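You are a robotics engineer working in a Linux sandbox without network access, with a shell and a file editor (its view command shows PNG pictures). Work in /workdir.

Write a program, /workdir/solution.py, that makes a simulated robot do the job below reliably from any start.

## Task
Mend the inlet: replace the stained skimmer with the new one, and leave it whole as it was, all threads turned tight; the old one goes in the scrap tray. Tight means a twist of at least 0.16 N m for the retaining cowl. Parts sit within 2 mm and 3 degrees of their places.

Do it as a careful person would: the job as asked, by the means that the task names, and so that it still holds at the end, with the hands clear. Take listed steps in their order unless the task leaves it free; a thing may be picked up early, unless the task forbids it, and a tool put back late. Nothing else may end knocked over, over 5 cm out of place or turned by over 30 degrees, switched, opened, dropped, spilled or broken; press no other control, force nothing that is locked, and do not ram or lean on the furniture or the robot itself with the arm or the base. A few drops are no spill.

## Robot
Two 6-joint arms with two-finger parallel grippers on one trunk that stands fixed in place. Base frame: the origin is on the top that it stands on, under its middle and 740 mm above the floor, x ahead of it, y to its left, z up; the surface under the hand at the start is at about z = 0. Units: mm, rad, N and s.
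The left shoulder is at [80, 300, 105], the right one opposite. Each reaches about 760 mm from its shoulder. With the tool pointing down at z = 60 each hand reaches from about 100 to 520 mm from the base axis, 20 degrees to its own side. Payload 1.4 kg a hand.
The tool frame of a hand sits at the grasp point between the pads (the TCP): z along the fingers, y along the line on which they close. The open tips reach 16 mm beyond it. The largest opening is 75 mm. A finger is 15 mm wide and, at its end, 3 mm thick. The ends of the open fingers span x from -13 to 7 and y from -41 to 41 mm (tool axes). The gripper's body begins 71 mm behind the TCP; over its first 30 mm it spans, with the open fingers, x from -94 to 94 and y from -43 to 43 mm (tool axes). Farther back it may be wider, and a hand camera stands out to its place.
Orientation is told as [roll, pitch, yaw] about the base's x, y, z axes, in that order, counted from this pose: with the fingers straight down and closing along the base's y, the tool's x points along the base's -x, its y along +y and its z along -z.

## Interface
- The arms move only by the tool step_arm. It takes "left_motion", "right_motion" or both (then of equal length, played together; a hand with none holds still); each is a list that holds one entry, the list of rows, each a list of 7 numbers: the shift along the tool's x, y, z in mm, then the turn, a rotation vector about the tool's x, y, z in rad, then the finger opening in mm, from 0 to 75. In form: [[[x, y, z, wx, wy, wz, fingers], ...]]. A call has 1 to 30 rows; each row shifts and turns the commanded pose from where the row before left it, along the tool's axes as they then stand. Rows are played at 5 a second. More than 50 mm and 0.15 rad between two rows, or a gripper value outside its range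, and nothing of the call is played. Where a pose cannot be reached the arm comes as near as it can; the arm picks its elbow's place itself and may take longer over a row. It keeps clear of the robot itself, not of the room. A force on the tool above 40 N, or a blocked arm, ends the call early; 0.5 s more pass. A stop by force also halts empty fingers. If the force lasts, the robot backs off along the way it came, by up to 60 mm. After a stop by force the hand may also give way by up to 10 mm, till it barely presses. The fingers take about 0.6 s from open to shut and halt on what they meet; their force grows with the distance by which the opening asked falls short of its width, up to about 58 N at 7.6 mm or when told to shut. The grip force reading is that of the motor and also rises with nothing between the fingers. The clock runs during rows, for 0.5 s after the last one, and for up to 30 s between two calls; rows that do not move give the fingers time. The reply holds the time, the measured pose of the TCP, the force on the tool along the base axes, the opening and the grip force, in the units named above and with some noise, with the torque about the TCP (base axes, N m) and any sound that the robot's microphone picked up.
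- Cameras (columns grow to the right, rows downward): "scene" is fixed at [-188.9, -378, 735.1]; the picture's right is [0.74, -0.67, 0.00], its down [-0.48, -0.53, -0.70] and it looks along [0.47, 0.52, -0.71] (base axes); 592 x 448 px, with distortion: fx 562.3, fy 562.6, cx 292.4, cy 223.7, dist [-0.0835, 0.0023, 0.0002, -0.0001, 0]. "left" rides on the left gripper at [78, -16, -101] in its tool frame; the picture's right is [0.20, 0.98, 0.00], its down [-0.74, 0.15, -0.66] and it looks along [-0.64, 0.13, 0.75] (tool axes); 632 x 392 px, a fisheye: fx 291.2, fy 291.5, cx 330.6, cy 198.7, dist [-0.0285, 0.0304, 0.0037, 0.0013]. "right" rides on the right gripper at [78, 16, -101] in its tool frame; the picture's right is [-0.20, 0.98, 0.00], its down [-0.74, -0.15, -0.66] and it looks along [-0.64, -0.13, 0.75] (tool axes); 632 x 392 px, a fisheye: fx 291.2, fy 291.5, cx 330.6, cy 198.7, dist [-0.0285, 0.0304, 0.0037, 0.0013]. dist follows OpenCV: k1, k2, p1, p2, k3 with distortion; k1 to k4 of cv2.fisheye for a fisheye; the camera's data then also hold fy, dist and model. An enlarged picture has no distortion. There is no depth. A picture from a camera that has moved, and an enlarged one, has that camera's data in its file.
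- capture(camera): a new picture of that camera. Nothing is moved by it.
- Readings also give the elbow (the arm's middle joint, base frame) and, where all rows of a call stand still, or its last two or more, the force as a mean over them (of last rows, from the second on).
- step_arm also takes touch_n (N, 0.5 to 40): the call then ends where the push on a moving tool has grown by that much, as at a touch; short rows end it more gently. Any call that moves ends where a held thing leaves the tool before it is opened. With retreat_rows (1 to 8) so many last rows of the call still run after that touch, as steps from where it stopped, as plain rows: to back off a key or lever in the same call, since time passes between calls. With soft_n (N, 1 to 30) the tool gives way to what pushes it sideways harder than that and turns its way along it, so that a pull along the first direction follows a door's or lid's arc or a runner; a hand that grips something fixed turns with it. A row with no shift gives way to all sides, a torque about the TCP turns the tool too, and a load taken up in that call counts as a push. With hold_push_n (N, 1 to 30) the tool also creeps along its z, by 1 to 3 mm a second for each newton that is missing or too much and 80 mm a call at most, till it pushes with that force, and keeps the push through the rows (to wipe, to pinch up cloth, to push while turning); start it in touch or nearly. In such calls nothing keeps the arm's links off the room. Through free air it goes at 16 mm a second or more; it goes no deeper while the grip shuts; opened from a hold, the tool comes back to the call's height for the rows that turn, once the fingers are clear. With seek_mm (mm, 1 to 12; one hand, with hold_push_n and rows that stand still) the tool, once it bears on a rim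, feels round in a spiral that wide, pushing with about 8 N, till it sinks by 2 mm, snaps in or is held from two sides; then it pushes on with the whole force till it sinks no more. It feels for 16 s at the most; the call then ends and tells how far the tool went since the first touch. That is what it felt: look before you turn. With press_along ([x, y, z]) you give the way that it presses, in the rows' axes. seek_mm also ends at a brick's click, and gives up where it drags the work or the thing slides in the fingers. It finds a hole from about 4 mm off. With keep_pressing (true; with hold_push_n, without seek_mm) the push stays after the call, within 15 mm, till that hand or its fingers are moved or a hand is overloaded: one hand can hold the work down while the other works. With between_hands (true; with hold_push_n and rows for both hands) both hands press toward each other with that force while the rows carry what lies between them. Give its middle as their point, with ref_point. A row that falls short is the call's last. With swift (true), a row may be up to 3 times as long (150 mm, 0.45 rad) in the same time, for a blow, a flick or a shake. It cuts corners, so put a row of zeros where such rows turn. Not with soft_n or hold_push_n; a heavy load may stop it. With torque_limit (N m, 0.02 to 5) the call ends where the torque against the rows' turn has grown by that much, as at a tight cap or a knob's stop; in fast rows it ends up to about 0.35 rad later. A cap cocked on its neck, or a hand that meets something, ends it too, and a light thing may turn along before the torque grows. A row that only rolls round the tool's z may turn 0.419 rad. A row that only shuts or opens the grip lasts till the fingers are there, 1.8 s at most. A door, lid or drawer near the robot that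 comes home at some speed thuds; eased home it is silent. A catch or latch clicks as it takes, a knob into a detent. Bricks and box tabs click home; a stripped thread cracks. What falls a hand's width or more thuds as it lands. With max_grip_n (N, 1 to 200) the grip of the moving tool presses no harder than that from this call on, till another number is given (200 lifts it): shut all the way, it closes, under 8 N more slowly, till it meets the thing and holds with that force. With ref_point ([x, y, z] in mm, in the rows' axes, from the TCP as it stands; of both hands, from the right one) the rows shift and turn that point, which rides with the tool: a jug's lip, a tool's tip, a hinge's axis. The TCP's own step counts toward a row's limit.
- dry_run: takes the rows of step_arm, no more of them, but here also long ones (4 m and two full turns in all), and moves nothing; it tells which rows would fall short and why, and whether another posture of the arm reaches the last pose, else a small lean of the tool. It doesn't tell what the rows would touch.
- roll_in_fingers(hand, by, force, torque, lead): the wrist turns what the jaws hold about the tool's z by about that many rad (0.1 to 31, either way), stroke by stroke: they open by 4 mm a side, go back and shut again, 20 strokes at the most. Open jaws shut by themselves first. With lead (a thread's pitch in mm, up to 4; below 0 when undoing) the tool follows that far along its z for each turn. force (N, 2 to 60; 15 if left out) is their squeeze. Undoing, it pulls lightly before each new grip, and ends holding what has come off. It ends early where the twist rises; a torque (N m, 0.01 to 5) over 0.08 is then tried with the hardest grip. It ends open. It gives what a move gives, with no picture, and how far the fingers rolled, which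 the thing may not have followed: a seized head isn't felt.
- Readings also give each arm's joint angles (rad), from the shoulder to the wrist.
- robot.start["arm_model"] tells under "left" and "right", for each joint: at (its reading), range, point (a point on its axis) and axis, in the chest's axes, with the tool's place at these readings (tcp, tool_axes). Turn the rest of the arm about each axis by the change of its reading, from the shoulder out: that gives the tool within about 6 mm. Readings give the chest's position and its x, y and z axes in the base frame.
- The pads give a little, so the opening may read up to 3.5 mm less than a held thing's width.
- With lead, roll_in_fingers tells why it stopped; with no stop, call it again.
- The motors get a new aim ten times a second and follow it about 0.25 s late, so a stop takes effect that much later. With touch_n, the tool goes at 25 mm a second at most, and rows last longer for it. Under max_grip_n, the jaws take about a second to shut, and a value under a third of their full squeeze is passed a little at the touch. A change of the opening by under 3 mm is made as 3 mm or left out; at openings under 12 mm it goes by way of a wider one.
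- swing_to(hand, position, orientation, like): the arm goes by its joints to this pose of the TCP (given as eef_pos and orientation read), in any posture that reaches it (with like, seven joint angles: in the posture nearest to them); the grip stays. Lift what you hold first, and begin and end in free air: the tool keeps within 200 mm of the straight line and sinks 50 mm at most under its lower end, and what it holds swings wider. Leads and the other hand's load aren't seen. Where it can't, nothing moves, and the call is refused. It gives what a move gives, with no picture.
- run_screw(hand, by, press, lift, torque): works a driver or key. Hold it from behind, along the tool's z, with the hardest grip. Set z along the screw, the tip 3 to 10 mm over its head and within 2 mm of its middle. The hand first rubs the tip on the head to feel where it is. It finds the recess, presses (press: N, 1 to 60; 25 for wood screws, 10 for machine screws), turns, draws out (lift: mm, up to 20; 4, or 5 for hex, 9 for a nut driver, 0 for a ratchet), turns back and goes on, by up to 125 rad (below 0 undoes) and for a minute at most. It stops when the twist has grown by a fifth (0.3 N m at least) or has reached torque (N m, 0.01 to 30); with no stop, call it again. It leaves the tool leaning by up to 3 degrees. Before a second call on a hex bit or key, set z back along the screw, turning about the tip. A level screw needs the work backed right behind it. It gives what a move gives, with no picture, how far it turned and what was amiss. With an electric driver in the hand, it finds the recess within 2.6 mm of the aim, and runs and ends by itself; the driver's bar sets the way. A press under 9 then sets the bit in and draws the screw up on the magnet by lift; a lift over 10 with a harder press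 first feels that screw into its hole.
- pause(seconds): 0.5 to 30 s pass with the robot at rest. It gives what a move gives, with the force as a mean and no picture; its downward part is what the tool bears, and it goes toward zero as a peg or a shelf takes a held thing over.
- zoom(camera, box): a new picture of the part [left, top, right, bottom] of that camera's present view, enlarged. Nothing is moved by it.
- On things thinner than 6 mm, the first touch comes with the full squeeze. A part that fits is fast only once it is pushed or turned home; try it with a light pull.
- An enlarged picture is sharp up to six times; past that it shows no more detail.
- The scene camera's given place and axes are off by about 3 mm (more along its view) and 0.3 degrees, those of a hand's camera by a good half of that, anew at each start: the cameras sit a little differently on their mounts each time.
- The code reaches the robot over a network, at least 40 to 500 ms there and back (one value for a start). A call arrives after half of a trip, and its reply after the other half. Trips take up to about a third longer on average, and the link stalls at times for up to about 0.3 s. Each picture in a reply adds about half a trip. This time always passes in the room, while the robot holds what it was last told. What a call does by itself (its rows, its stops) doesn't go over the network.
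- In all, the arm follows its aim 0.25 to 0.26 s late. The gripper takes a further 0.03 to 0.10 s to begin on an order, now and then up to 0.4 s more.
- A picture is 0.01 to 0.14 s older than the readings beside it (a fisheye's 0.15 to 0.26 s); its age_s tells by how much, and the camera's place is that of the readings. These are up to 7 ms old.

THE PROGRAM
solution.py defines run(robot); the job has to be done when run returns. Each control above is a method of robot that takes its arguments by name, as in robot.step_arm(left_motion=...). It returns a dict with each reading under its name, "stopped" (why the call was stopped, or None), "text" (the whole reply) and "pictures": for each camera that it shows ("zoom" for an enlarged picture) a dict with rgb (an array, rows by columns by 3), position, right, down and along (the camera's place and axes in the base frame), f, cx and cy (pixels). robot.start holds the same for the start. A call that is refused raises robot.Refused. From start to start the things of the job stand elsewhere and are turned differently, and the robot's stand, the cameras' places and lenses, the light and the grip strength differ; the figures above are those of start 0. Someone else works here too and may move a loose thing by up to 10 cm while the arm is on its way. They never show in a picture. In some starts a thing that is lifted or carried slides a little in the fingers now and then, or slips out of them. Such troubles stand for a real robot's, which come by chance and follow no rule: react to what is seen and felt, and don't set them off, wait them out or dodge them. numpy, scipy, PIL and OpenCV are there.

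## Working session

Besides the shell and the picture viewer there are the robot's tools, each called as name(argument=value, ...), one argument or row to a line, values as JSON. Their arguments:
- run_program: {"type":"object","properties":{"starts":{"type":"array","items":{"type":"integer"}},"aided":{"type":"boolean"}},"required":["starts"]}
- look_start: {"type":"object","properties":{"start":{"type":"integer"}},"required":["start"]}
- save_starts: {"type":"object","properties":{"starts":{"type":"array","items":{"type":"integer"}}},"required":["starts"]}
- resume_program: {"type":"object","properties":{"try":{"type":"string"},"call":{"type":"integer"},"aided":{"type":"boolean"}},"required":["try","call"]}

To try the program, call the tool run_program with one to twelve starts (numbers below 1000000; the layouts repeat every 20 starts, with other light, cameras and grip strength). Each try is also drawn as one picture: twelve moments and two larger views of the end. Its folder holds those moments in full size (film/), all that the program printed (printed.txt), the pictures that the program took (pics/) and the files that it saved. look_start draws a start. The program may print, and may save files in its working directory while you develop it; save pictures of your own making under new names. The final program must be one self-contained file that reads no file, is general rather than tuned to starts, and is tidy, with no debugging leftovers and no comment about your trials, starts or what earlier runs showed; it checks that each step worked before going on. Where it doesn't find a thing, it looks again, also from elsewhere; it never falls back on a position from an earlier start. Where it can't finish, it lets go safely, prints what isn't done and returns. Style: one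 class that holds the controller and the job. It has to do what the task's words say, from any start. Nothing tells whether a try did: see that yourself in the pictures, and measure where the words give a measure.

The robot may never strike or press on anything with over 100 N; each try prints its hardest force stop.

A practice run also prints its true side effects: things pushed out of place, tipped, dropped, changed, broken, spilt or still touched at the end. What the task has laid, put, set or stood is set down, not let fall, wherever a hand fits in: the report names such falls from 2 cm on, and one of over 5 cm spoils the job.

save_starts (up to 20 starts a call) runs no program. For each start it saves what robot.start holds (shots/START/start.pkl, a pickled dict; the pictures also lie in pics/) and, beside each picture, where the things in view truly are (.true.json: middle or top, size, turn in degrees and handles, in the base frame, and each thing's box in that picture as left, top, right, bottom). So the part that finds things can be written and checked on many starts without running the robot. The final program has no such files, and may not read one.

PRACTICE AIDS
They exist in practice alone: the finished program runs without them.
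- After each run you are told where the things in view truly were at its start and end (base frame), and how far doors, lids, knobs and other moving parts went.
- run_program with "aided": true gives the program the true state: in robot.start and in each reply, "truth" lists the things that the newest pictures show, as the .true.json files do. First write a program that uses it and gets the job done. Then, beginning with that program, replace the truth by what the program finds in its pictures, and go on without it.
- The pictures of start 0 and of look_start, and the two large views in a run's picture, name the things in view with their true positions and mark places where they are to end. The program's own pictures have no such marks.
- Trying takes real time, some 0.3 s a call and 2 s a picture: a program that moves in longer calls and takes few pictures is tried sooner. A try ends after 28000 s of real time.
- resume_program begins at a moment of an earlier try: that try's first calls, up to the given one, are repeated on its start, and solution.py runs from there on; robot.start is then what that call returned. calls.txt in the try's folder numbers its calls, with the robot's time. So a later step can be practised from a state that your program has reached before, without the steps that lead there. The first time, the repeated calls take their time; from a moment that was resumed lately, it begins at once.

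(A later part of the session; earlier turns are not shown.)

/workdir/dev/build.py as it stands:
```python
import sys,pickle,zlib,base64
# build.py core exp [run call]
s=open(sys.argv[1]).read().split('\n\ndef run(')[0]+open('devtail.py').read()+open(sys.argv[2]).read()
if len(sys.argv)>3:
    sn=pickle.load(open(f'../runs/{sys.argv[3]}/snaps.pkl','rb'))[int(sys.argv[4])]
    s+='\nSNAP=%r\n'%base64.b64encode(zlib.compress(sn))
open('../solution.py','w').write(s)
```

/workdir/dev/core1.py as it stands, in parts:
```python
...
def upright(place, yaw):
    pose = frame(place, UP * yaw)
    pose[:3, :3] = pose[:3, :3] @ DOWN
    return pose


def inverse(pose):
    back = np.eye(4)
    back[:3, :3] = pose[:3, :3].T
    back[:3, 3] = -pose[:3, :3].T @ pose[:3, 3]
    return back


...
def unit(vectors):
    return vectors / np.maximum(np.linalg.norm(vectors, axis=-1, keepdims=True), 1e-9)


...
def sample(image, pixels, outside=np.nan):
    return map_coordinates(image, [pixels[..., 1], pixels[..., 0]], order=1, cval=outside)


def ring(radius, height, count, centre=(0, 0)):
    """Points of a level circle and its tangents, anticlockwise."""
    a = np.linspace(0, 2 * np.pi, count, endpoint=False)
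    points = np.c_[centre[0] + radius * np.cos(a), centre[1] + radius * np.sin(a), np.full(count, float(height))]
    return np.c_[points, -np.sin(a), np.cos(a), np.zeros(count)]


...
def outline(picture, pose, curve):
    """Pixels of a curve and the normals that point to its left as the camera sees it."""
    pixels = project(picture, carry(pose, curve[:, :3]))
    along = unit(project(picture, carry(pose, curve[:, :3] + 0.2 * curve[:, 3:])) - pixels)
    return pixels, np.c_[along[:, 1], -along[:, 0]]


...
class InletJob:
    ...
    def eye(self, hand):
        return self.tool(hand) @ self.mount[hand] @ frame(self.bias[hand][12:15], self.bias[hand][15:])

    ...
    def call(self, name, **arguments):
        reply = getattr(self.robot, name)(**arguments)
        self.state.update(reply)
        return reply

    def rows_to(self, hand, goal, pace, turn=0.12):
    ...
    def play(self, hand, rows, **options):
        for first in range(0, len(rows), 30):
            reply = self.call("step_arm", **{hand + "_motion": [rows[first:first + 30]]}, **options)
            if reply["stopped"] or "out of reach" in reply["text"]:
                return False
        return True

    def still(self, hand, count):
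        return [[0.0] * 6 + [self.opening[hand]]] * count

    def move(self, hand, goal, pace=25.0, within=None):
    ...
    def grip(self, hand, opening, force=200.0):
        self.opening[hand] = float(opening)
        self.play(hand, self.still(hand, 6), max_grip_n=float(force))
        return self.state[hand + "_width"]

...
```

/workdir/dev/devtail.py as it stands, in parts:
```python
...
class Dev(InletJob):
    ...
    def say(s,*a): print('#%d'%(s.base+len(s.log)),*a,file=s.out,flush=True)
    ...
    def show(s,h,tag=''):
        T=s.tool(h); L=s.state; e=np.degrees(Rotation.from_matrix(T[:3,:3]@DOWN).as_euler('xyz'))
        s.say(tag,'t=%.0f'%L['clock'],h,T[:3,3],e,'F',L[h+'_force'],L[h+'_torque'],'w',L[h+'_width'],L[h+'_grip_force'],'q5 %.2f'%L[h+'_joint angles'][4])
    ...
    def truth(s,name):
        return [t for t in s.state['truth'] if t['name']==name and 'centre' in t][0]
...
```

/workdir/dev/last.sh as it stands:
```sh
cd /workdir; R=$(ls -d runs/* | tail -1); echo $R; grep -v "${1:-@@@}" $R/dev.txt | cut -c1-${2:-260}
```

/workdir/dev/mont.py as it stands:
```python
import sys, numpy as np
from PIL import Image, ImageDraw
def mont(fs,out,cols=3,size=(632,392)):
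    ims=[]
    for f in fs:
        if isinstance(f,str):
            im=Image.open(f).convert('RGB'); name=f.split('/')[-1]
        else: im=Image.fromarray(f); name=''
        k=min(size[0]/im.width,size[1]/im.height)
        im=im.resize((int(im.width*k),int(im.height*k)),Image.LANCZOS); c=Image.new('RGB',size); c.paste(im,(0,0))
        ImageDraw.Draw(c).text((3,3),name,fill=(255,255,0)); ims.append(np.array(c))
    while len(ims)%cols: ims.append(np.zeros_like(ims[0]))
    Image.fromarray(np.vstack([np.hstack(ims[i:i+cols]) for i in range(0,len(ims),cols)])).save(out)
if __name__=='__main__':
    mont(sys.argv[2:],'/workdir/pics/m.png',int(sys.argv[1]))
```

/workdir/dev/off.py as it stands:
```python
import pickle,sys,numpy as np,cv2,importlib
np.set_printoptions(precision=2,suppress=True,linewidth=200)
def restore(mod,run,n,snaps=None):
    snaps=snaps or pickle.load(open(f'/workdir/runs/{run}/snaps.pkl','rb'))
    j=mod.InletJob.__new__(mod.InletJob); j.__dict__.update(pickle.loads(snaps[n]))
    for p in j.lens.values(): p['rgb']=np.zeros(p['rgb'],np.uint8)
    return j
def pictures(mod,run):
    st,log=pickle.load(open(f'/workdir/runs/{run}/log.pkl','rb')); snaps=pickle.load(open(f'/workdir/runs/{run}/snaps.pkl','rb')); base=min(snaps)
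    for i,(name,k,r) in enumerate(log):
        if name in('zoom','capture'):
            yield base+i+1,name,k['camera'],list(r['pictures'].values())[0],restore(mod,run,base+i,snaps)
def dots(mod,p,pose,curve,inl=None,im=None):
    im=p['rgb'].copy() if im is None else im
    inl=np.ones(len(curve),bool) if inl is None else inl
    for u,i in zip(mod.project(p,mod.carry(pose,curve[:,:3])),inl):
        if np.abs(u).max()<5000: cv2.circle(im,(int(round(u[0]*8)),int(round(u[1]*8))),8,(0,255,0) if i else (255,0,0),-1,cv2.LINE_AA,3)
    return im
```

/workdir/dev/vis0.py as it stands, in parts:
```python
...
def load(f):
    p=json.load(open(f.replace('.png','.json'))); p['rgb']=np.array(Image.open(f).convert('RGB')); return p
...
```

```bash
cd /workdir/dev; bash last.sh "\[(\|stopped in" 200; grep "\[(" ../runs/012_start0/dev.txt | tail -6 | sed 's/.*retaining/retaining/' | cut -c1-100;  python3 - <<'E'
import glob,mont
fs=sorted(glob.glob('/workdir/runs/012_start0/pics/*.png'))[1:]
print(len(fs))
mont.mont(fs,'/workdir/pics/m.png',6,(330,330))
E
```

```text
runs/012_start0
#185  t=322 left [170.86 -53.04  19.02] [-0.05  0.09 -0.07] F [-0.2, -1.0, 5.5] [-0.13, -0.05, -0.01] w 60.9 0.0 q5 1.01
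#186 grip t=325 left [171.55 -55.22  18.61] [-0.56  0.04 -0.06] F [-0.3, 1.0, 5.0] [-0.15, -0.01, 0.0] w 37.6 29.1 q5 1.00
#191 sight left ok 63 88 [0.89 0.99 0.4 ] [0.01 0.45 0.17] doubt [0.04 0.09 0.14] [0.36 0.19 0.05] slack [-0.14 -0.69  0.16]
#194 sight left ok 62 85 [ 0.29 -0.09  0.59] [0.31 0.31 0.15] doubt [0.05 0.11 0.13] [0.38 0.2  0.05] slack [-0.42 -0.52 -0.4 ]
#195  touch t=342 left [288.85 -10.45  70.21] [-0.14  0.1  -0.27] F [-0.2, -0.1, -0.1] [-0.03, -0.02, -0.04] w 37.6 29.0 q5 1.26
#196   push t=344 left [288.73 -10.63  69.47] [-0.48 -0.   -0.15] F [2.9, -1.6, 5.6] [0.07, 0.03, 0.01] w 37.6 28.9 q5 1.25
#201 sight left ok 67 93 [-0.65 -0.84 -0.64] [-0.01  0.29 -0.05] doubt [0.04 0.06 0.1 ] [0.28 0.16 0.04] slack [0.08 0.19 0.17]
#208  t=360 left [171.17  39.59  21.63] [ 0.03  0.01 -0.03] F [0.2, 0.1, 0.3] [-0.01, -0.01, 0.03] w 74.6 0.1 q5 0.92
#209 grip t=363 left [171.17  39.28  21.73] [-0.14 -0.04 -0.37] F [0.8, -1.4, 0.8] [-0.01, 0.01, 0.01] w 53.4 27.2 q5 0.92
#217 sight left ok 75 103 [-0.89 -0.35 -1.11] [-0.12  0.17  0.  ] doubt [0.03 0.03 0.11] [0.25 0.33 0.04] slack [0.76 0.29 0.93]
#220 sight left ok 73 101 [ 0.09 -0.09  0.55] [-0.04 -0.14  0.02] doubt [0.03 0.03 0.1 ] [0.24 0.34 0.04] slack [0.45 0.15 0.09]
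#224  t=385 left [289.89 -10.32 118.27] [ 0.03 -0.11 45.07] F [-0.2, 0.2, -1.4] [-0.01, -0.01, -0.01] w 53.4 27.4 q5 1.39
#225 down t=388 left [289.96  -9.5   95.36] [ 0.15  0.12 44.84] F [-1.5, 1.3, -2.5] [0.04, -0.03, 0.01] w 53.4 28.1 q5 1.30
#226 sight left ok 72 99 [0.05 0.36 0.03] [-0.06 -0.21 -0.3 ] doubt [0.04 0.03 0.1 ] [0.25 0.35 0.05] slack [ 0.2  -0.32 -0.08]
#227 down t=393 left [290.78  -9.84  74.23] [-0.3   0.17 44.78] F [0.7, -0.3, -0.8] [0.02, -0.03, 0.0] w 53.4 28.0 q5 1.21
#228 sight left ok 73 96 [ 0.14 -0.1   0.28] [ 0.15 -0.77 -0.02] doubt [0.05 0.04 0.09] [0.33 0.47 0.06] slack [-0.03 -0.26 -0.26]
#230  t=397 left [290.11  -9.86  72.23] [-0.2   0.04 45.13] F [-0.5, 1.2, -1.5] [-0.02, 0.01, -0.03] w 53.4 27.7 q5 1.20
#231  touch t=401 left [290.5   -9.65  62.82] [ 0.31 -0.2  45.12] F [-0.4, 0.4, -0.1] [-0.01, -0.07, 0.01] w 53.4 28.0 q5 1.18
#232   push t=403 left [290.01  -9.95  62.52] [ 0.2  -0.19 45.12] F [0.5, -1.0, 2.9] [0.03, -0.13, 0.05] w 53.4 28.3 q5 1.18
#233 sight left ok 74 96 [-1.4  -0.48 -0.29] [ 0.28 -0.88 -0.16] doubt [0.06 0.04 0.09] [0.37 0.54 0.06] slack [1.07 0.18 0.02]
#233 real 308.52564787864685
retaining cowl', [171.0, 42.0, 29.0], -18.0, 0, [0.0, 57.0]), ('stained skimmer', [272.0, -166.0, 15
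retaining cowl', [289.0, -11.0, 144.0], 28.0, 1, [115.0, 173.0]), ('stained skimmer', [272.0, -166.0
retaining cowl', [288.0, -11.0, 122.0], 28.0, 0, [93.0, 151.0]), ('stained skimmer', [272.0, -166.0,
retaining cowl', [288.0, -11.0, 101.0], 27.0, 0, [72.0, 130.0]), ('stained skimmer', [272.0, -166.0,
retaining cowl', [290.0, -11.0, 80.0], 27.0, 0, [51.0, 108.0]), ('stained skimmer', [272.0, -166.0, 
retaining cowl', [290.0, -10.0, 69.0], 28.0, 0, [40.0, 97.0]), ('stained skimmer', [272.0, -166.0, 1
18
```

View /workdir/pics/m.png

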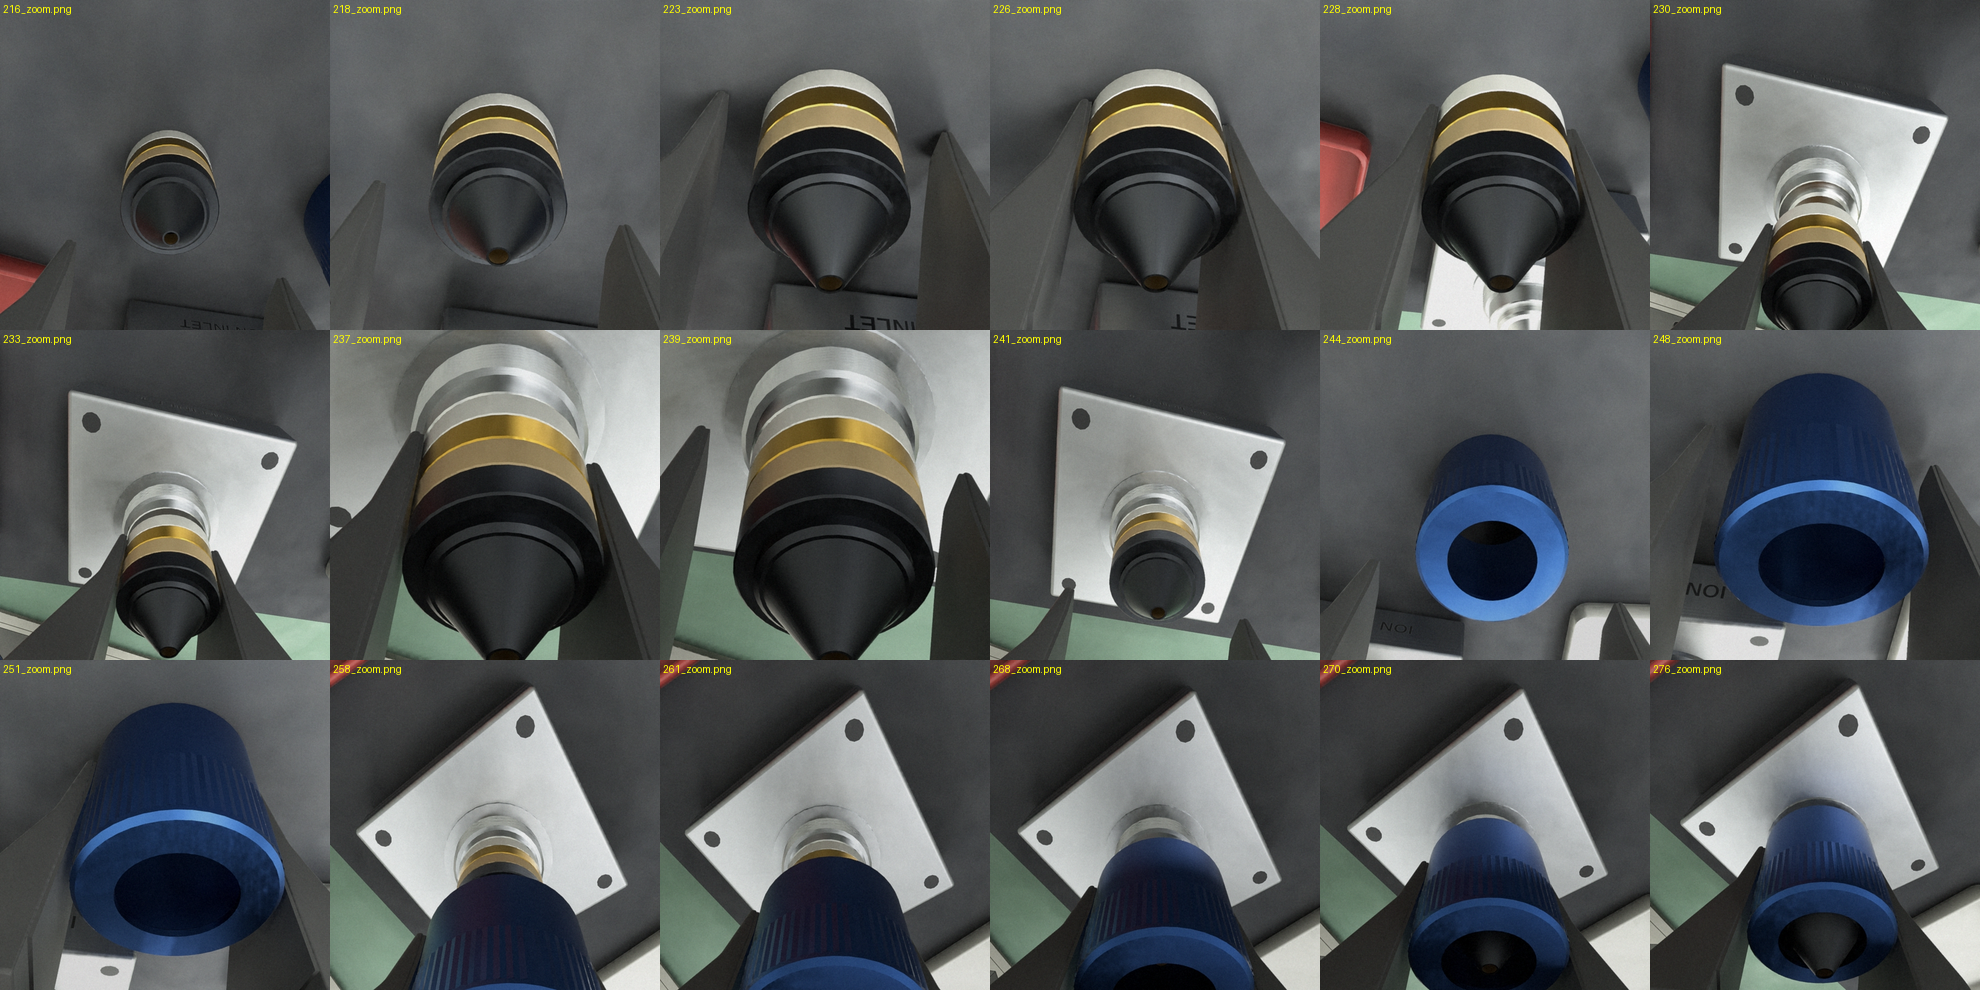

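```bash
cd /workdir/dev; cat > e6.py <<'E'
def exp(d):
    h='left'; B=d.block[:3,3]; D=np.radians
    col=[(B,29,32,100)]
    z=62.3; y0=D(45); span=D(180)
    def cowl():
        d.call('zoom',camera=h,box=[250,100,400,250]); t=d.truth('retaining cowl'); d.say('   cowl',t['centre'],t['yaw'],t['tilt'],t['foot_top_z'])
    for i in range(8):
        ok=True
        for k in (1,2):
            z-=1.5*span/4/np.pi
            ok=d.play(h,d.rows_to(h,upright(B+[0,0,z],y0-span*k/2),25),torque_limit=0.2); d.show(h,'turned %d'%i); cowl()
            if not ok: break
        if not ok: break
        d.grip(h,66)
        d.move(h,upright(B+[0,0,z],y0-span/2))
        d.move(h,upright(B+[0,0,z],y0),10,0.7)
        d.grip(h,0,30); d.show(h,'grip')
    d.play(h,d.still(h,4)); d.show(h,'rest')
E
python3 build.py core1.py e6.py 012_start0 233
```

```text
(no output)
```

resume_program(
  try="012_start0",
  call=233,
  aided=true,
)

```text
start 0: the program ran to its end; ended at 513 s after 49 calls; force stops 0; side effects: wi cowl is still touched; picture: runs/013_start0/film.png
truly, at the start (base frame, mm): new skimmer middle [265.0, 184.0, 15.0], turned -12.0 degrees; gas cone middle [290.0, -10.0, 95.0], turned -90.0 degrees; retaining cowl middle [290.0, -10.0, 64.0], turned -90.0 degrees; scrap tray top [274.0, -166.0, 4.0], turned -98.0 degrees; yellow duster middle [408.0, 396.0, 17.0], its own corners [[301.0, 466.0, 1.0], [304.0, 364.0, 1.0], [497.0, 387.0, 1.0], [448.0, 505.0, 1.0]], 33% lying open; scrap tray middle [274.0, -166.0, 8.0], turned -98.0 degrees; spares tray middle [260.0, 166.0, 8.0], turned -81.0 degrees; ion inlet leaflet middle [533.0, -14.0, 133.0], turned -107.0 degrees; inlet block middle [290.0, -10.0, 24.0], turned -90.0 degrees
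truly, at the end (base frame, mm): new skimmer middle [290.0, -10.0, 55.0], turned -20.0 degrees; white spacer ring middle [290.0, -9.0, 60.0], turned -90.0 degrees; sampling cone middle [290.0, -9.0, 73.0], turned -90.0 degrees; beige insulator ring middle [290.0, -10.0, 78.0], turned -90.0 degrees; gas cone middle [290.0, -10.0, 95.0], turned -90.0 degrees; retaining cowl middle [290.0, -10.0, 64.0], turned 35.0 degrees; stained skimmer middle [272.0, -166.0, 15.0], turned -68.0 degrees; scrap tray top [274.0, -166.0, 4.0], turned -98.0 degrees; inlet block middle [290.0, -10.0, 24.0], turned -90.0 degrees; scrap tray middle [274.0, -166.0, 8.0], turned -98.0 degrees; spares tray middle [260.0, 166.0, 8.0], turned -81.0 degrees; ion inlet leaflet middle [533.0, -14.0, 133.0], turned -107.0 degrees; yellow duster middle [408.0, 396.0, 17.0], its own corners [[301.0, 466.0, 1.0], [304.0, 364.0, 1.0], [497.0, 387.0, 1.0], [448.0, 505.0, 1.0]], 33% lying open
```

```bash
cd /workdir/dev; bash last.sh "@@@" 200
```

```text
runs/013_start0
#234 turned 0 t=407 left [290.42 -12.09  62.1 ] [ -0.57  -0.12 -44.55] F [1.7, -2.6, 2.2] [0.21, -0.13, 0.05] w 53.2 27.5 q5 1.28
#235    cowl [290.0, -10.0, 68.0] -60.0 0 [40.0, 97.0]
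#236 turned 0 t=410 left [287.89 -10.74  61.7 ] [  -0.04   -0.18 -134.74] F [-2.2, 0.9, 1.3] [-0.31, -0.42, 0.01] w 53.0 25.5 q5 1.20
#237    cowl [290.0, -10.0, 68.0] -149.0 0 [39.0, 96.0]
#241 grip t=422 left [290.92 -10.26  62.08] [-0.15 -0.11 44.95] F [-2.1, 1.1, -0.2] [-0.34, -0.35, 0.03] w 52.9 28.6 q5 1.17
#242 turned 1 t=426 left [288.16 -10.06  61.2 ] [ -0.27   0.38 -44.32] F [-2.9, 0.2, -0.6] [0.1, -0.14, 0.04] w 52.8 27.8 q5 1.28
#243    cowl [290.0, -10.0, 67.0] 123.0 0 [39.0, 96.0]
#244 turned 1 t=430 left [290.1   -9.28  61.72] [   0.44    0.38 -134.62] F [0.4, -2.5, 2.7] [0.05, -0.1, 0.05] w 52.8 27.4 q5 1.19
#245    cowl [290.0, -10.0, 67.0] 33.0 0 [39.0, 96.0]
#249 grip t=442 left [290.71 -10.56  61.68] [-0.32  0.07 45.07] F [1.2, -2.2, -0.2] [0.21, 0.13, -0.01] w 52.8 28.9 q5 1.16
#250 turned 2 t=446 left [289.16  -9.87  60.7 ] [ -0.27   0.5  -44.55] F [0.7, -2.0, 1.1] [0.2, 0.01, 0.05] w 52.8 28.9 q5 1.29
#251    cowl [290.0, -10.0, 67.0] -56.0 0 [38.0, 95.0]
#252 turned 2 t=449 left [290.28  -9.5   60.42] [   0.28    0.61 -134.04] F [-2.3, 1.1, 2.2] [-0.52, -0.59, 0.05] w 52.8 29.1 q5 1.19
#253    cowl [290.0, -10.0, 66.0] -146.0 0 [38.0, 95.0]
#258 grip t=462 left [290.82 -10.45  60.98] [-0.21  0.01 45.24] F [-0.4, -0.3, 0.5] [0.09, 0.01, 0.03] w 52.8 29.7 q5 1.16
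#259 turned 3 t=466 left [289.27  -9.47  60.  ] [ -0.39   0.33 -44.15] F [1.2, -2.8, 2.0] [0.27, -0.02, 0.07] w 52.8 29.5 q5 1.28
#260    cowl [290.0, -10.0, 66.0] 124.0 0 [37.0, 95.0]
#261 turned 3 t=470 left [289.89  -9.68  59.82] [   0.21    0.39 -134.56] F [-1.4, 0.0, 2.0] [-0.38, -0.49, 0.05] w 52.8 29.1 q5 1.19
#262    cowl [290.0, -10.0, 66.0] 34.0 0 [37.0, 94.0]
#267 grip t=483 left [290.61 -10.75  58.88] [-0.33  0.01 45.35] F [1.2, -1.4, 0.9] [0.24, 0.09, 0.03] w 52.8 28.6 q5 1.15
#268 turned 4 t=486 left [288.67  -9.36  58.  ] [ -0.27   0.5  -44.55] F [-1.8, 1.8, 0.4] [0.12, -0.15, 0.05] w 52.8 28.5 q5 1.28
#269    cowl [290.0, -10.0, 65.0] -56.0 0 [37.0, 94.0]
#270 turned 4 t=490 left [289.79  -9.38  58.9 ] [  -0.14    0.11 -133.94] F [-1.2, 0.7, -0.1] [-0.59, -0.67, 0.05] w 52.8 28.9 q5 1.19
#271    cowl [290.0, -10.0, 65.0] -146.0 0 [36.0, 93.0]
#277 grip t=504 left [290.61 -10.66  58.78] [-0.54  0.13 44.84] F [2.0, -1.6, 0.9] [0.21, 0.15, 0.0] w 52.8 29.0 q5 1.15
#278 turned 5 t=507 left [288.75 -10.26  58.1 ] [ -0.16   0.21 -44.55] F [-0.8, -0.3, -0.2] [0.07, -0.1, 0.06] w 52.8 28.8 q5 1.27
#279    cowl [290.0, -10.0, 64.0] 124.0 0 [36.0, 93.0]
#280 step_arm stopped in row 14 (left hand): the torque grew by the amount asked; the commanded pose is now the measured one ['stopped in row 14 (left hand): the torque grew by the amount asked; the c
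#280 turned 5 t=511 left [289.78  -9.28  58.29] [  -0.08   -0.12 -133.25] F [-1.2, 1.0, 0.5] [-0.2, -0.19, -0.17] w 52.8 29.3 q5 1.19
#281    cowl [290.0, -10.0, 64.0] 35.0 0 [36.0, 93.0]
#282 rest t=513 left [289.78  -9.28  58.29] [  -0.08   -0.12 -133.25] F [-0.8, 1.7, 0.4] [-0.21, -0.18, -0.04] w 52.8 29.9 q5 1.19
#282 real 311.1824734210968
```

```bash
cd /workdir/dev; cat > e7.py <<'E'
def exp(d):
    h='left'; B=d.block[:3,3]; D=np.radians
    z=58; y0=D(30)
    def cowl():
        d.call('zoom',camera=h,box=[250,100,400,250]); t=d.truth('retaining cowl'); return (t['yaw'],t['foot_top_z'])
    d.grip(h,66)
    d.move(h,upright(B+[0,0,z],D(-50)))
    d.move(h,upright(B+[0,0,z],y0),10,0.7)
    d.grip(h,0,200); d.show(h,'grip')
    for i in range(26):
        d.play(h,[[0,0,0,0,0,D(1.5 if i<14 else 3),0.]]*2+d.still(h,2)); d.show(h,str(cowl()))
E
python3 build.py core1.py e7.py 013_start0 282
```

```text
(no output)
```

resume_program(
  try="013_start0",
  call=282,
  aided=true,
)

```text
start 0: the program ran to its end; ended at 566 s after 57 calls; force stops 0; side effects: wi cowl is still touched; picture: runs/014_start0/film.png
truly, at the start (base frame, mm): new skimmer middle [265.0, 184.0, 15.0], turned -12.0 degrees; gas cone middle [290.0, -10.0, 95.0], turned -90.0 degrees; retaining cowl middle [290.0, -10.0, 64.0], turned -90.0 degrees; scrap tray top [274.0, -166.0, 4.0], turned -98.0 degrees; yellow duster middle [408.0, 396.0, 17.0], its own corners [[301.0, 466.0, 1.0], [304.0, 364.0, 1.0], [497.0, 387.0, 1.0], [448.0, 505.0, 1.0]], 33% lying open; scrap tray middle [274.0, -166.0, 8.0], turned -98.0 degrees; spares tray middle [260.0, 166.0, 8.0], turned -81.0 degrees; ion inlet leaflet middle [533.0, -14.0, 133.0], turned -107.0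 degrees; inlet block middle [290.0, -10.0, 24.0], turned -90.0 degrees
truly, at the end (base frame, mm): gas cone middle [304.0, -32.0, 95.0], turned -149.0 degrees; retaining cowl middle [303.0, -32.0, 64.0], turned -34.0 degrees; stained skimmer middle [272.0, -166.0, 15.0], turned -68.0 degrees; scrap tray top [274.0, -166.0, 4.0], turned -98.0 degrees; inlet block middle [303.0, -32.0, 24.0], turned -152.0 degrees; scrap tray middle [274.0, -166.0, 8.0], turned -98.0 degrees; spares tray middle [260.0, 166.0, 8.0], turned -81.0 degrees; ion inlet leaflet middle [533.0, -14.0, 133.0], turned -107.0 degrees; yellow duster middle [408.0, 396.0, 17.0], its own corners [[301.0, 466.0, 1.0], [304.0, 364.0, 1.0], [497.0, 387.0, 1.0], [448.0, 505.0, 1.0]], 33% lying open
```

```bash
cd /workdir/dev; bash last.sh "@@@" 200
```

```text
runs/014_start0
#287 grip t=525 left [290.47 -10.29  57.57] [-0.38 -0.17 30.06] F [1.5, -3.1, 1.5] [0.36, 0.19, -0.12] w 53.0 57.1 q5 1.17
#289 (34.0, [36.0, 93.0]) t=526 left [290.42 -10.51  57.65] [-0.18 -0.05 28.28] F [-3.4, 1.6, 0.3] [-0.57, -0.47, 0.22] w 53.0 58.1 q5 1.18
#291 (32.0, [36.0, 93.0]) t=528 left [290.04 -11.04  57.65] [-0.14  0.08 25.87] F [-0.9, 0.1, -1.0] [-0.02, -0.04, 0.24] w 53.0 58.1 q5 1.18
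#293 (30.0, [36.0, 93.0]) t=529 left [289.65 -11.27  57.65] [-0.1  -0.02 22.49] F [-1.7, 1.3, 0.0] [-0.26, -0.13, 0.23] w 52.9 56.9 q5 1.19
#295 (29.0, [36.0, 93.0]) t=531 left [290.07 -11.01  57.56] [-0.17  0.12 19.34] F [-3.2, 4.4, 0.3] [-0.73, -0.44, 0.36] w 52.7 55.1 q5 1.19
#297 (27.0, [36.0, 93.0]) t=533 left [289.82 -11.02  57.56] [-0.15  0.02 17.45] F [-3.1, 2.9, -0.6] [-0.68, -0.37, 0.42] w 52.6 55.8 q5 1.20
#299 (26.0, [36.0, 93.0]) t=534 left [290.45 -10.65  57.76] [ 0.12  0.04 14.87] F [-1.6, 3.8, -0.9] [-0.66, -0.25, 0.53] w 52.6 55.2 q5 1.20
#301 (25.0, [36.0, 93.0]) t=536 left [290.92 -10.67  57.79] [ 0.06 -0.47 13.32] F [-1.0, 4.3, -0.4] [-0.49, -0.17, 0.72] w 52.6 54.9 q5 1.20
#303 (22.0, [36.0, 93.0]) t=537 left [292.62 -10.21  57.7 ] [ 0.16 -0.49  9.65] F [-2.1, 6.0, 0.1] [-0.83, -0.33, 0.64] w 52.6 55.4 q5 1.21
#305 (20.0, [36.0, 93.0]) t=539 left [293.65 -10.54  57.83] [ 0.06 -0.81  7.36] F [0.4, 4.2, 0.0] [-0.67, -0.02, 0.74] w 52.6 55.4 q5 1.21
#307 (17.0, [36.0, 93.0]) t=540 left [294.66 -10.77  58.05] [ 0.03 -1.18  4.15] F [1.6, 5.2, -0.2] [-0.76, 0.0, 0.72] w 52.6 55.4 q5 1.21
#309 (14.0, [36.0, 93.0]) t=542 left [295.86 -11.3   57.88] [ 0.05 -1.43  0.83] F [1.6, 5.3, 0.5] [-0.83, 0.0, 0.67] w 52.7 55.6 q5 1.21
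#311 (12.0, [36.0, 93.0]) t=544 left [296.59 -11.52  57.79] [ 0.07 -1.57 -1.46] F [1.2, 4.0, 0.6] [-0.8, 0.05, 0.78] w 52.7 55.1 q5 1.21
#313 (9.0, [36.0, 93.0]) t=545 left [296.9  -12.33  57.82] [-0.03 -2.   -4.21] F [1.8, 4.4, -0.4] [-0.63, -0.01, 0.82] w 52.7 55.7 q5 1.21
#315 (7.0, [36.0, 93.0]) t=547 left [297.62 -13.35  58.05] [-0.03 -2.43 -6.56] F [4.7, 3.4, 0.4] [-0.6, 0.15, 0.85] w 52.7 55.3 q5 1.21
#317 (2.0, [36.0, 93.0]) t=548 left [298.73 -14.95  57.78] [  0.07  -2.48 -12.46] F [1.3, 5.1, -0.2] [-0.65, 0.06, 0.87] w 52.8 55.4 q5 1.22
#319 (-3.0, [36.0, 93.0]) t=550 left [298.86 -15.93  57.83] [  0.04  -2.92 -18.25] F [3.4, 2.8, -0.1] [-0.52, 0.09, 0.89] w 52.9 57.0 q5 1.21
#321 (-7.0, [36.0, 93.0]) t=552 left [298.4  -16.38  57.67] [  0.19  -2.96 -24.27] F [2.0, 2.6, 0.2] [-0.47, 0.07, 0.94] w 53.1 57.8 q5 1.22
#323 (-8.0, [36.0, 93.0]) t=553 left [296.95 -15.49  58.02] [  0.39  -2.75 -31.03] F [3.2, 1.4, 0.0] [-0.45, 0.11, 0.73] w 53.4 58.0 q5 1.22
#325 (-8.0, [36.0, 93.0]) t=555 left [299.64 -17.34  58.11] [  0.55  -3.73 -39.05] F [4.5, 1.1, 0.5] [-0.48, 0.22, 0.44] w 52.9 56.2 q5 1.21
#327 (-9.0, [36.0, 93.0]) t=556 left [298.85 -17.36  58.13] [  0.51  -3.38 -43.46] F [5.3, 1.0, 0.8] [-0.57, 0.34, 0.81] w 52.7 55.6 q5 1.21
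#329 (-13.0, [36.0, 93.0]) t=558 left [299.29 -20.28  57.98] [  0.66  -3.99 -49.02] F [5.7, 0.9, 0.7] [-0.55, 0.42, 0.81] w 52.7 55.5 q5 1.20
#331 (-19.0, [36.0, 93.0]) t=560 left [299.34 -23.18  57.93] [  0.75  -4.49 -54.97] F [4.7, 1.3, 0.1] [-0.43, 0.43, 0.81] w 52.8 56.2 q5 1.19
#333 (-24.0, [36.0, 93.0]) t=561 left [298.92 -25.56  57.88] [  0.94  -5.1  -60.76] F [6.7, -1.3, 0.8] [-0.44, 0.49, 0.87] w 52.9 56.5 q5 1.18
#335 (-29.0, [36.0, 93.0]) t=563 left [298.53 -27.13  57.92] [  0.97  -5.13 -66.71] F [6.1, -3.6, 2.0] [-0.38, 0.65, 0.9] w 53.0 57.6 q5 1.18
#337 (-32.0, [36.0, 93.0]) t=564 left [298.37 -27.89  58.07] [  1.21  -5.69 -72.72] F [6.4, -3.7, 1.2] [-0.35, 0.5, 0.92] w 53.4 57.8 q5 1.16
#339 (-34.0, [36.0, 93.0]) t=566 left [298.13 -28.04  58.02] [  1.5   -5.79 -79.14] F [5.2, -3.2, 2.2] [-0.32, 0.63, 0.85] w 53.5 58.4 q5 1.15
#339 real 308.39278769493103
```

```bash
cd /workdir/dev; python3 - <<'E'
import pickle
st,log=pickle.load(open('../runs/014_start0/log.pkl','rb'))
for n,k,r in log[:32]:
    if n=='zoom':
        T={t['name']:t for t in r['truth'] if 'centre' in t}
        print(last['right_orientation'][2] if 0 else round(last['left_orientation'][2]*57.3,1),last['left_torque'][2],T['retaining cowl']['yaw'],T['inlet block']['yaw'],T['inlet block']['centre'],T['gas cone']['yaw'])
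    else: last=r
print(last['text'])
E
```

```text
27.2 0.22 34.0 -90.0 [290.0, -10.0, 24.0] -90.0
24.8 0.24 32.0 -90.0 [290.0, -10.0, 24.0] -90.0
21.4 0.23 30.0 -90.0 [290.0, -10.0, 24.0] -90.0
18.3 0.36 29.0 -90.0 [290.0, -10.0, 24.0] -90.0
16.4 0.42 27.0 -90.0 [290.0, -10.0, 24.0] -90.0
13.8 0.53 26.0 -92.0 [291.0, -9.0, 24.0] -92.0
12.3 0.72 25.0 -92.0 [292.0, -9.0, 24.0] -93.0
8.6 0.64 22.0 -96.0 [294.0, -9.0, 24.0] -96.0
6.3 0.74 20.0 -98.0 [295.0, -9.0, 24.0] -97.0
3.1 0.72 17.0 -100.0 [296.0, -9.0, 24.0] -100.0
-0.2 0.67 14.0 -104.0 [298.0, -10.0, 24.0] -103.0
-2.5 0.78 12.0 -106.0 [299.0, -10.0, 24.0] -105.0
-5.3 0.82 9.0 -108.0 [300.0, -11.0, 24.0] -108.0
clock: 546.9
left_eef_pos: [295.9, -16.8, 59.5]
left_orientation: [-0.012, -0.033, -0.133]
left_force: [4.7, 3.4, 0.4]
left_mean force: [3.81, 3.43, 0.98]
left_torque: [-0.6, 0.15, 0.85]
left_width: 52.7
left_grip_force: 55.3
left_joint angles: [0.862, 0.593, 0.0, 1.307, 1.208, 1.583, 0.73]
left_elbow: [169.0, 172.9, 324.0]
right_eef_pos: [279.6, -287.7, 134.9]
right_orientation: [0.028, 0.04, -0.035]
right_force: [0.0, -0.9, -0.2]
right_mean force: [-0.1, 0.17, 0.01]
right_torque: [0.02, -0.01, 0.01]
right_width: 58.1
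right_grip_force: 0.1
right_joint angles: [0.021, 0.003, 0.0, 1.791, 1.386, 1.541, 0.056]
right_elbow: [81.1, -300.0, 369.1]
left joints allow a turn about the tool's z of: [2.793, -1.396]
chest position: [-0.1, -0.2, 104.9]
chest axes: [[1.0, 0.0, 0.0], [0.0, 1.0, 0.0], [0.0, 0.0, 1.0]]
```

```bash
cd /workdir/dev; cat > geo2.py <<'E'
from off import *
import core1 as m
from core1 import *
P={}
for run in('011_start0','012_start0'):
    for n,name,cam,p,j in pictures(m,run): P[n]=(cam,p,j)
print(sorted(P))
def rz(items,rs,zs,half=None):
    out=np.zeros((len(zs),len(rs)))
    for n,c in items:
        cam,p,j=P[n]; eye=j.eye(cam); im=gaussian_filter(p['rgb'].astype(float),(0.8,0.8,0))
        g=[np.gradient(im[...,k]) for k in range(3)]
        def sc(c,r,z):
            cv=ring(r,z+c[2],48,c[:2]); px,nr=outline(p,inverse(eye),cv)
            e=np.sqrt(sum((sample(gx,px,0)*nr[:,0]+sample(gy,px,0)*nr[:,1])**2 for gy,gx in g))
            return np.tanh(e/4).mean()
        out+=np.array([[sc(c,r,z) for r in rs] for z in zs])
    return out/len(items)
if __name__=='__main__':
    import mont
    rs=np.arange(0.5,22,0.2); zs=np.arange(-2,25,0.25)
    ims=[]
    for n in (125,138,176,173,158):
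        if n not in P: continue
        c=[290,-10,44] if n!=158 else [265,184,4]
        o=rz([(n,c)],rs,zs); ims.append(cv2.cvtColor(cv2.resize((np.clip(o,0,1)**2*255).astype(np.uint8)[::-1],None,fx=4,fy=4,interpolation=cv2.INTER_NEAREST),cv2.COLOR_GRAY2RGB))
        from scipy.ndimage import maximum_filter
        pk=np.argwhere((o==maximum_filter(o,5))&(o>0.5)); print(n,[(round(rs[b],1),zs[a],round(o[a,b],2)) for a,b in sorted(pk.tolist(),key=lambda t:-o[t[0],t[1]])[:9]])
    mont.mont(ims,'/workdir/pics/m.png',5,(400,400))
E
python3 geo2.py | sed 's/np.float64//g'
```

```text
[110, 112, 114, 116, 119, 121, 123, 125, 131, 138, 140, 142, 148, 150, 154, 159, 161, 163, 166, 169, 172, 174, 176, 178, 180, 185, 187, 189, 191, 194, 197, 199, 201, 204, 208, 210, 217, 220, 226, 228, 233]
125 [((9.9), (15.25), (1.0)), ((0.5), (24.0), (0.98)), ((18.7), (11.5), (0.94)), ((20.5), (7.5), (0.87)), ((21.7), (5.75), (0.8)), ((21.1), (4.0), (0.8)), ((19.9), (6.0), (0.79)), ((15.7), (16.25), (0.78)), ((14.7), (13.5), (0.77))]
138 [((10.1), (12.75), (1.0)), ((0.5), (21.5), (0.99)), ((19.1), (8.0), (0.98)), ((18.9), (9.25), (0.98)), ((0.5), (22.75), (0.9)), ((15.3), (12.0), (0.89)), ((14.5), (14.25), (0.84)), ((13.9), (12.75), (0.84)), ((1.3), (23.75), (0.84))]
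176 [((0.5), (21.25), (0.97)), ((0.5), (20.5), (0.97)), ((14.5), (11.5), (0.94)), ((14.3), (12.5), (0.93)), ((14.1), (4.0), (0.88)), ((18.1), (4.25), (0.88)), ((14.1), (4.75), (0.88)), ((16.7), (0.25), (0.88)), ((17.3), (5.75), (0.88))]
```

```bash
cd /workdir/dev; cat > geo3.py <<'E'
from geo2 import *
import mont
from scipy.optimize import minimize
def fit(items,circles,free):
    pre=[]
    for n,c in items:
        cam,p,j=P[n]; im=gaussian_filter(p['rgb'].astype(float),(1.2,1.2,0)); pre.append((p,inverse(j.eye(cam)),[np.gradient(im[...,k]) for k in range(3)],np.array(c,float)))
    def sc(k,d,r,z,half):
        p,inv,g,c=pre[k]; c=c+d
        cv=ring(r,z+c[2],72,c[:2])
        if half:
            e=inverse(inv)[:3,3]; v=unit(e[:2]-c[:2]); cv=cv[(unit(cv[:,:2]-c[:2])@v)>0.45]
        px,nr=outline(p,inv,cv)
        e=np.sqrt(sum((sample(gx,px,0)*nr[:,0]+sample(gy,px,0)*nr[:,1])**2 for gy,gx in g))
        return np.tanh(e/10).mean()
    D=[np.zeros(3) for _ in items]; C=[list(c) for c in circles]
    for it in range(4):
        for k in range(len(items)):
            best=max(((sum(sc(k,D[k]+np.array([a,b,0]),*c) for c in C),a,b) for a in np.arange(-1.5,1.6,0.3) for b in np.arange(-1.5,1.6,0.3))) if it==0 else (0,0,0)
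            D[k]=minimize(lambda d:-sum(sc(k,d,*c) for c in C)+0.002*d[2]**2,D[k]+[best[1],best[2],0],method='Nelder-Mead',options=dict(initial_simplex=D[k]+[best[1],best[2],0]+np.vstack([np.zeros(3),0.3*np.eye(3)]),xatol=0.02,fatol=1e-3)).x
        for i in free:
            x0=np.array(C[i][:2]); C[i][:2]=minimize(lambda v:-sum(sc(k,D[k],v[0],v[1],C[i][2]) for k in range(len(items)))+0.01*((v-circles[i][:2])**2).sum(),x0,method='Nelder-Mead',options=dict(initial_simplex=x0+np.vstack([np.zeros(2),0.2*np.eye(2)]),xatol=0.02,fatol=1e-3)).x
    print([d.round(2).tolist() for d in D]); print([(round(float(c[0]),2),round(float(c[1]),2),c[2],round(float(np.mean([sc(k,D[k],*c) for k in range(len(items))])),2)) for c in C])
    ims=[]
    for k,(p,inv,g,c) in enumerate(pre):
        im=p['rgb'].copy()
        for r,z,half in C:
            cv=ring(r,z+c[2]+D[k][2],24,(c+D[k])[:2])
            if half: cv=cv[(unit(cv[:,:2]-c[:2])@unit(inverse(inv)[:2,3]-c[:2]))>0.2]
            dots(m,p,inv,cv,im=im)
        ims.append(im)
    return ims
if __name__=='__main__':
    ims=fit([(140,[290,-10,44]),(174,[290,-10,44]),(159,[265,184,4]),(148,[272,-166,4])],[(19,8.2,0),(19,0,1),(18,9,0),(15.2,9,1),(15.2,11.5,1),(13.8,13,0),(10.1,13,0),(0.8,22,0)],[1,2,3,4,5,6,7])
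    mont.mont(ims,'/workdir/pics/m.png',2,(632,632))
E
python3 geo3.py | tail -2
```

```text
[[0.08, 0.07, 0.69], [-0.13, 0.59, 0.31], [-1.4, 0.53, -1.81], [1.73, -0.09, -0.47]]
[(19.0, 8.2, 0, 0.78), (19.13, 0.04, 1, 0.65), (18.71, 8.79, 0, 0.81), (15.16, 8.95, 1, 0.63), (15.06, 11.52, 1, 0.92), (13.84, 12.71, 0, 0.78), (10.04, 12.8, 0, 0.93), (0.76, 21.8, 0, 0.73)]
```

View /workdir/pics/m.png

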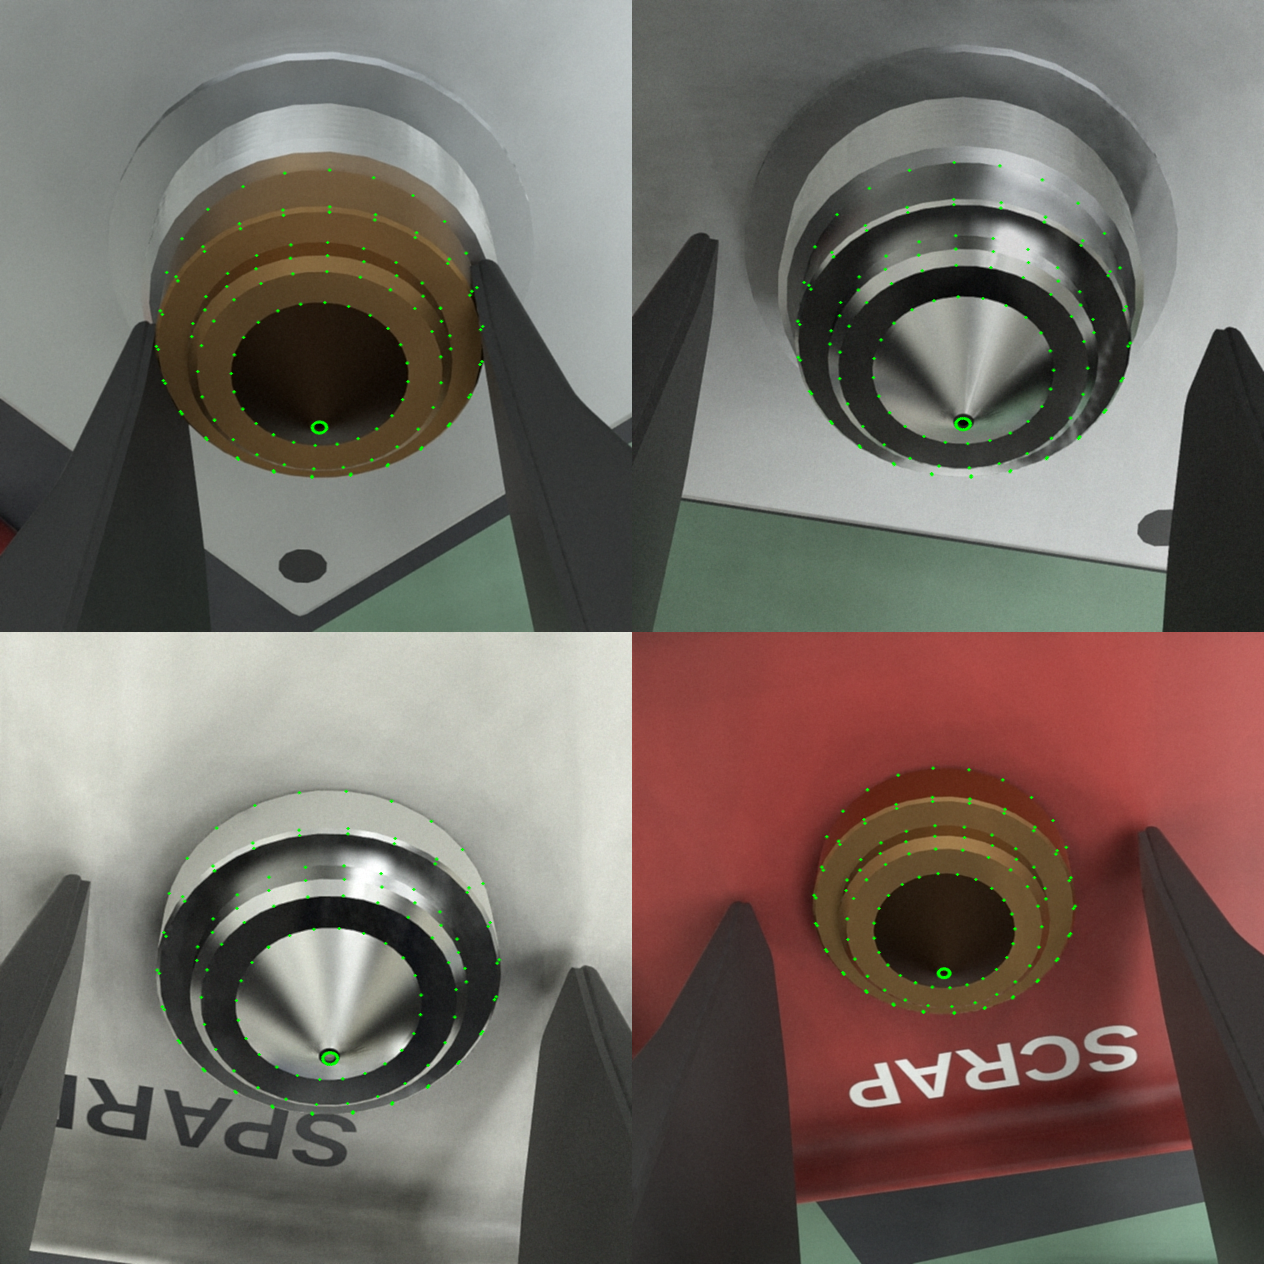

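```bash
cd /workdir/dev; cat > geo4.py <<'E'
from geo3 import *
ims=fit([(199,[290,-9,53]),(185,[171,-53,-1]),(180,[171,-53,-1])],[(19,8.7,1),(19,26.7,1),(19,0,1),(19,17.7,1),(19,35.3,1),(18.3,36,0),(15,36,1),(15,38.8,1),(13.8,40,1),(2.2,56,0)],[2,3,4,5,6,7,8,9])
ims+=fit([(204,[171,40,0]),(208,[171,40,0]),(233,[290,-10,40])],[(27,0,1),(27,55.5,1),(25.5,57,0),(15.7,57,0)],[1,2,3])
mont.mont(ims,'/workdir/pics/m.png',3,(632,632))
E
python3 geo4.py | tail -4
```

```text
[[-0.73, -0.36, -0.07], [0.59, -0.52, 2.74], [-1.66, -1.2, 0.67]]
[(19.0, 8.7, 1, 0.96), (19.0, 26.7, 1, 0.94), (19.26, -0.15, 1, 0.64), (19.05, 17.95, 1, 0.94), (19.0, 35.33, 1, 0.84), (19.07, 35.45, 0, 0.68), (15.17, 36.08, 1, 0.31), (15.09, 38.72, 1, 0.64), (13.67, 39.76, 1, 0.69), (2.47, 55.65, 0, 0.4)]
[[-1.9, -0.4, 0.33], [-1.24, -0.39, -0.0], [-2.06, 0.14, 0.86]]
[(27.0, 0.0, 1, 0.74), (26.72, 55.64, 1, 0.95), (25.15, 57.04, 0, 0.76), (15.69, 57.03, 0, 0.91)]
```

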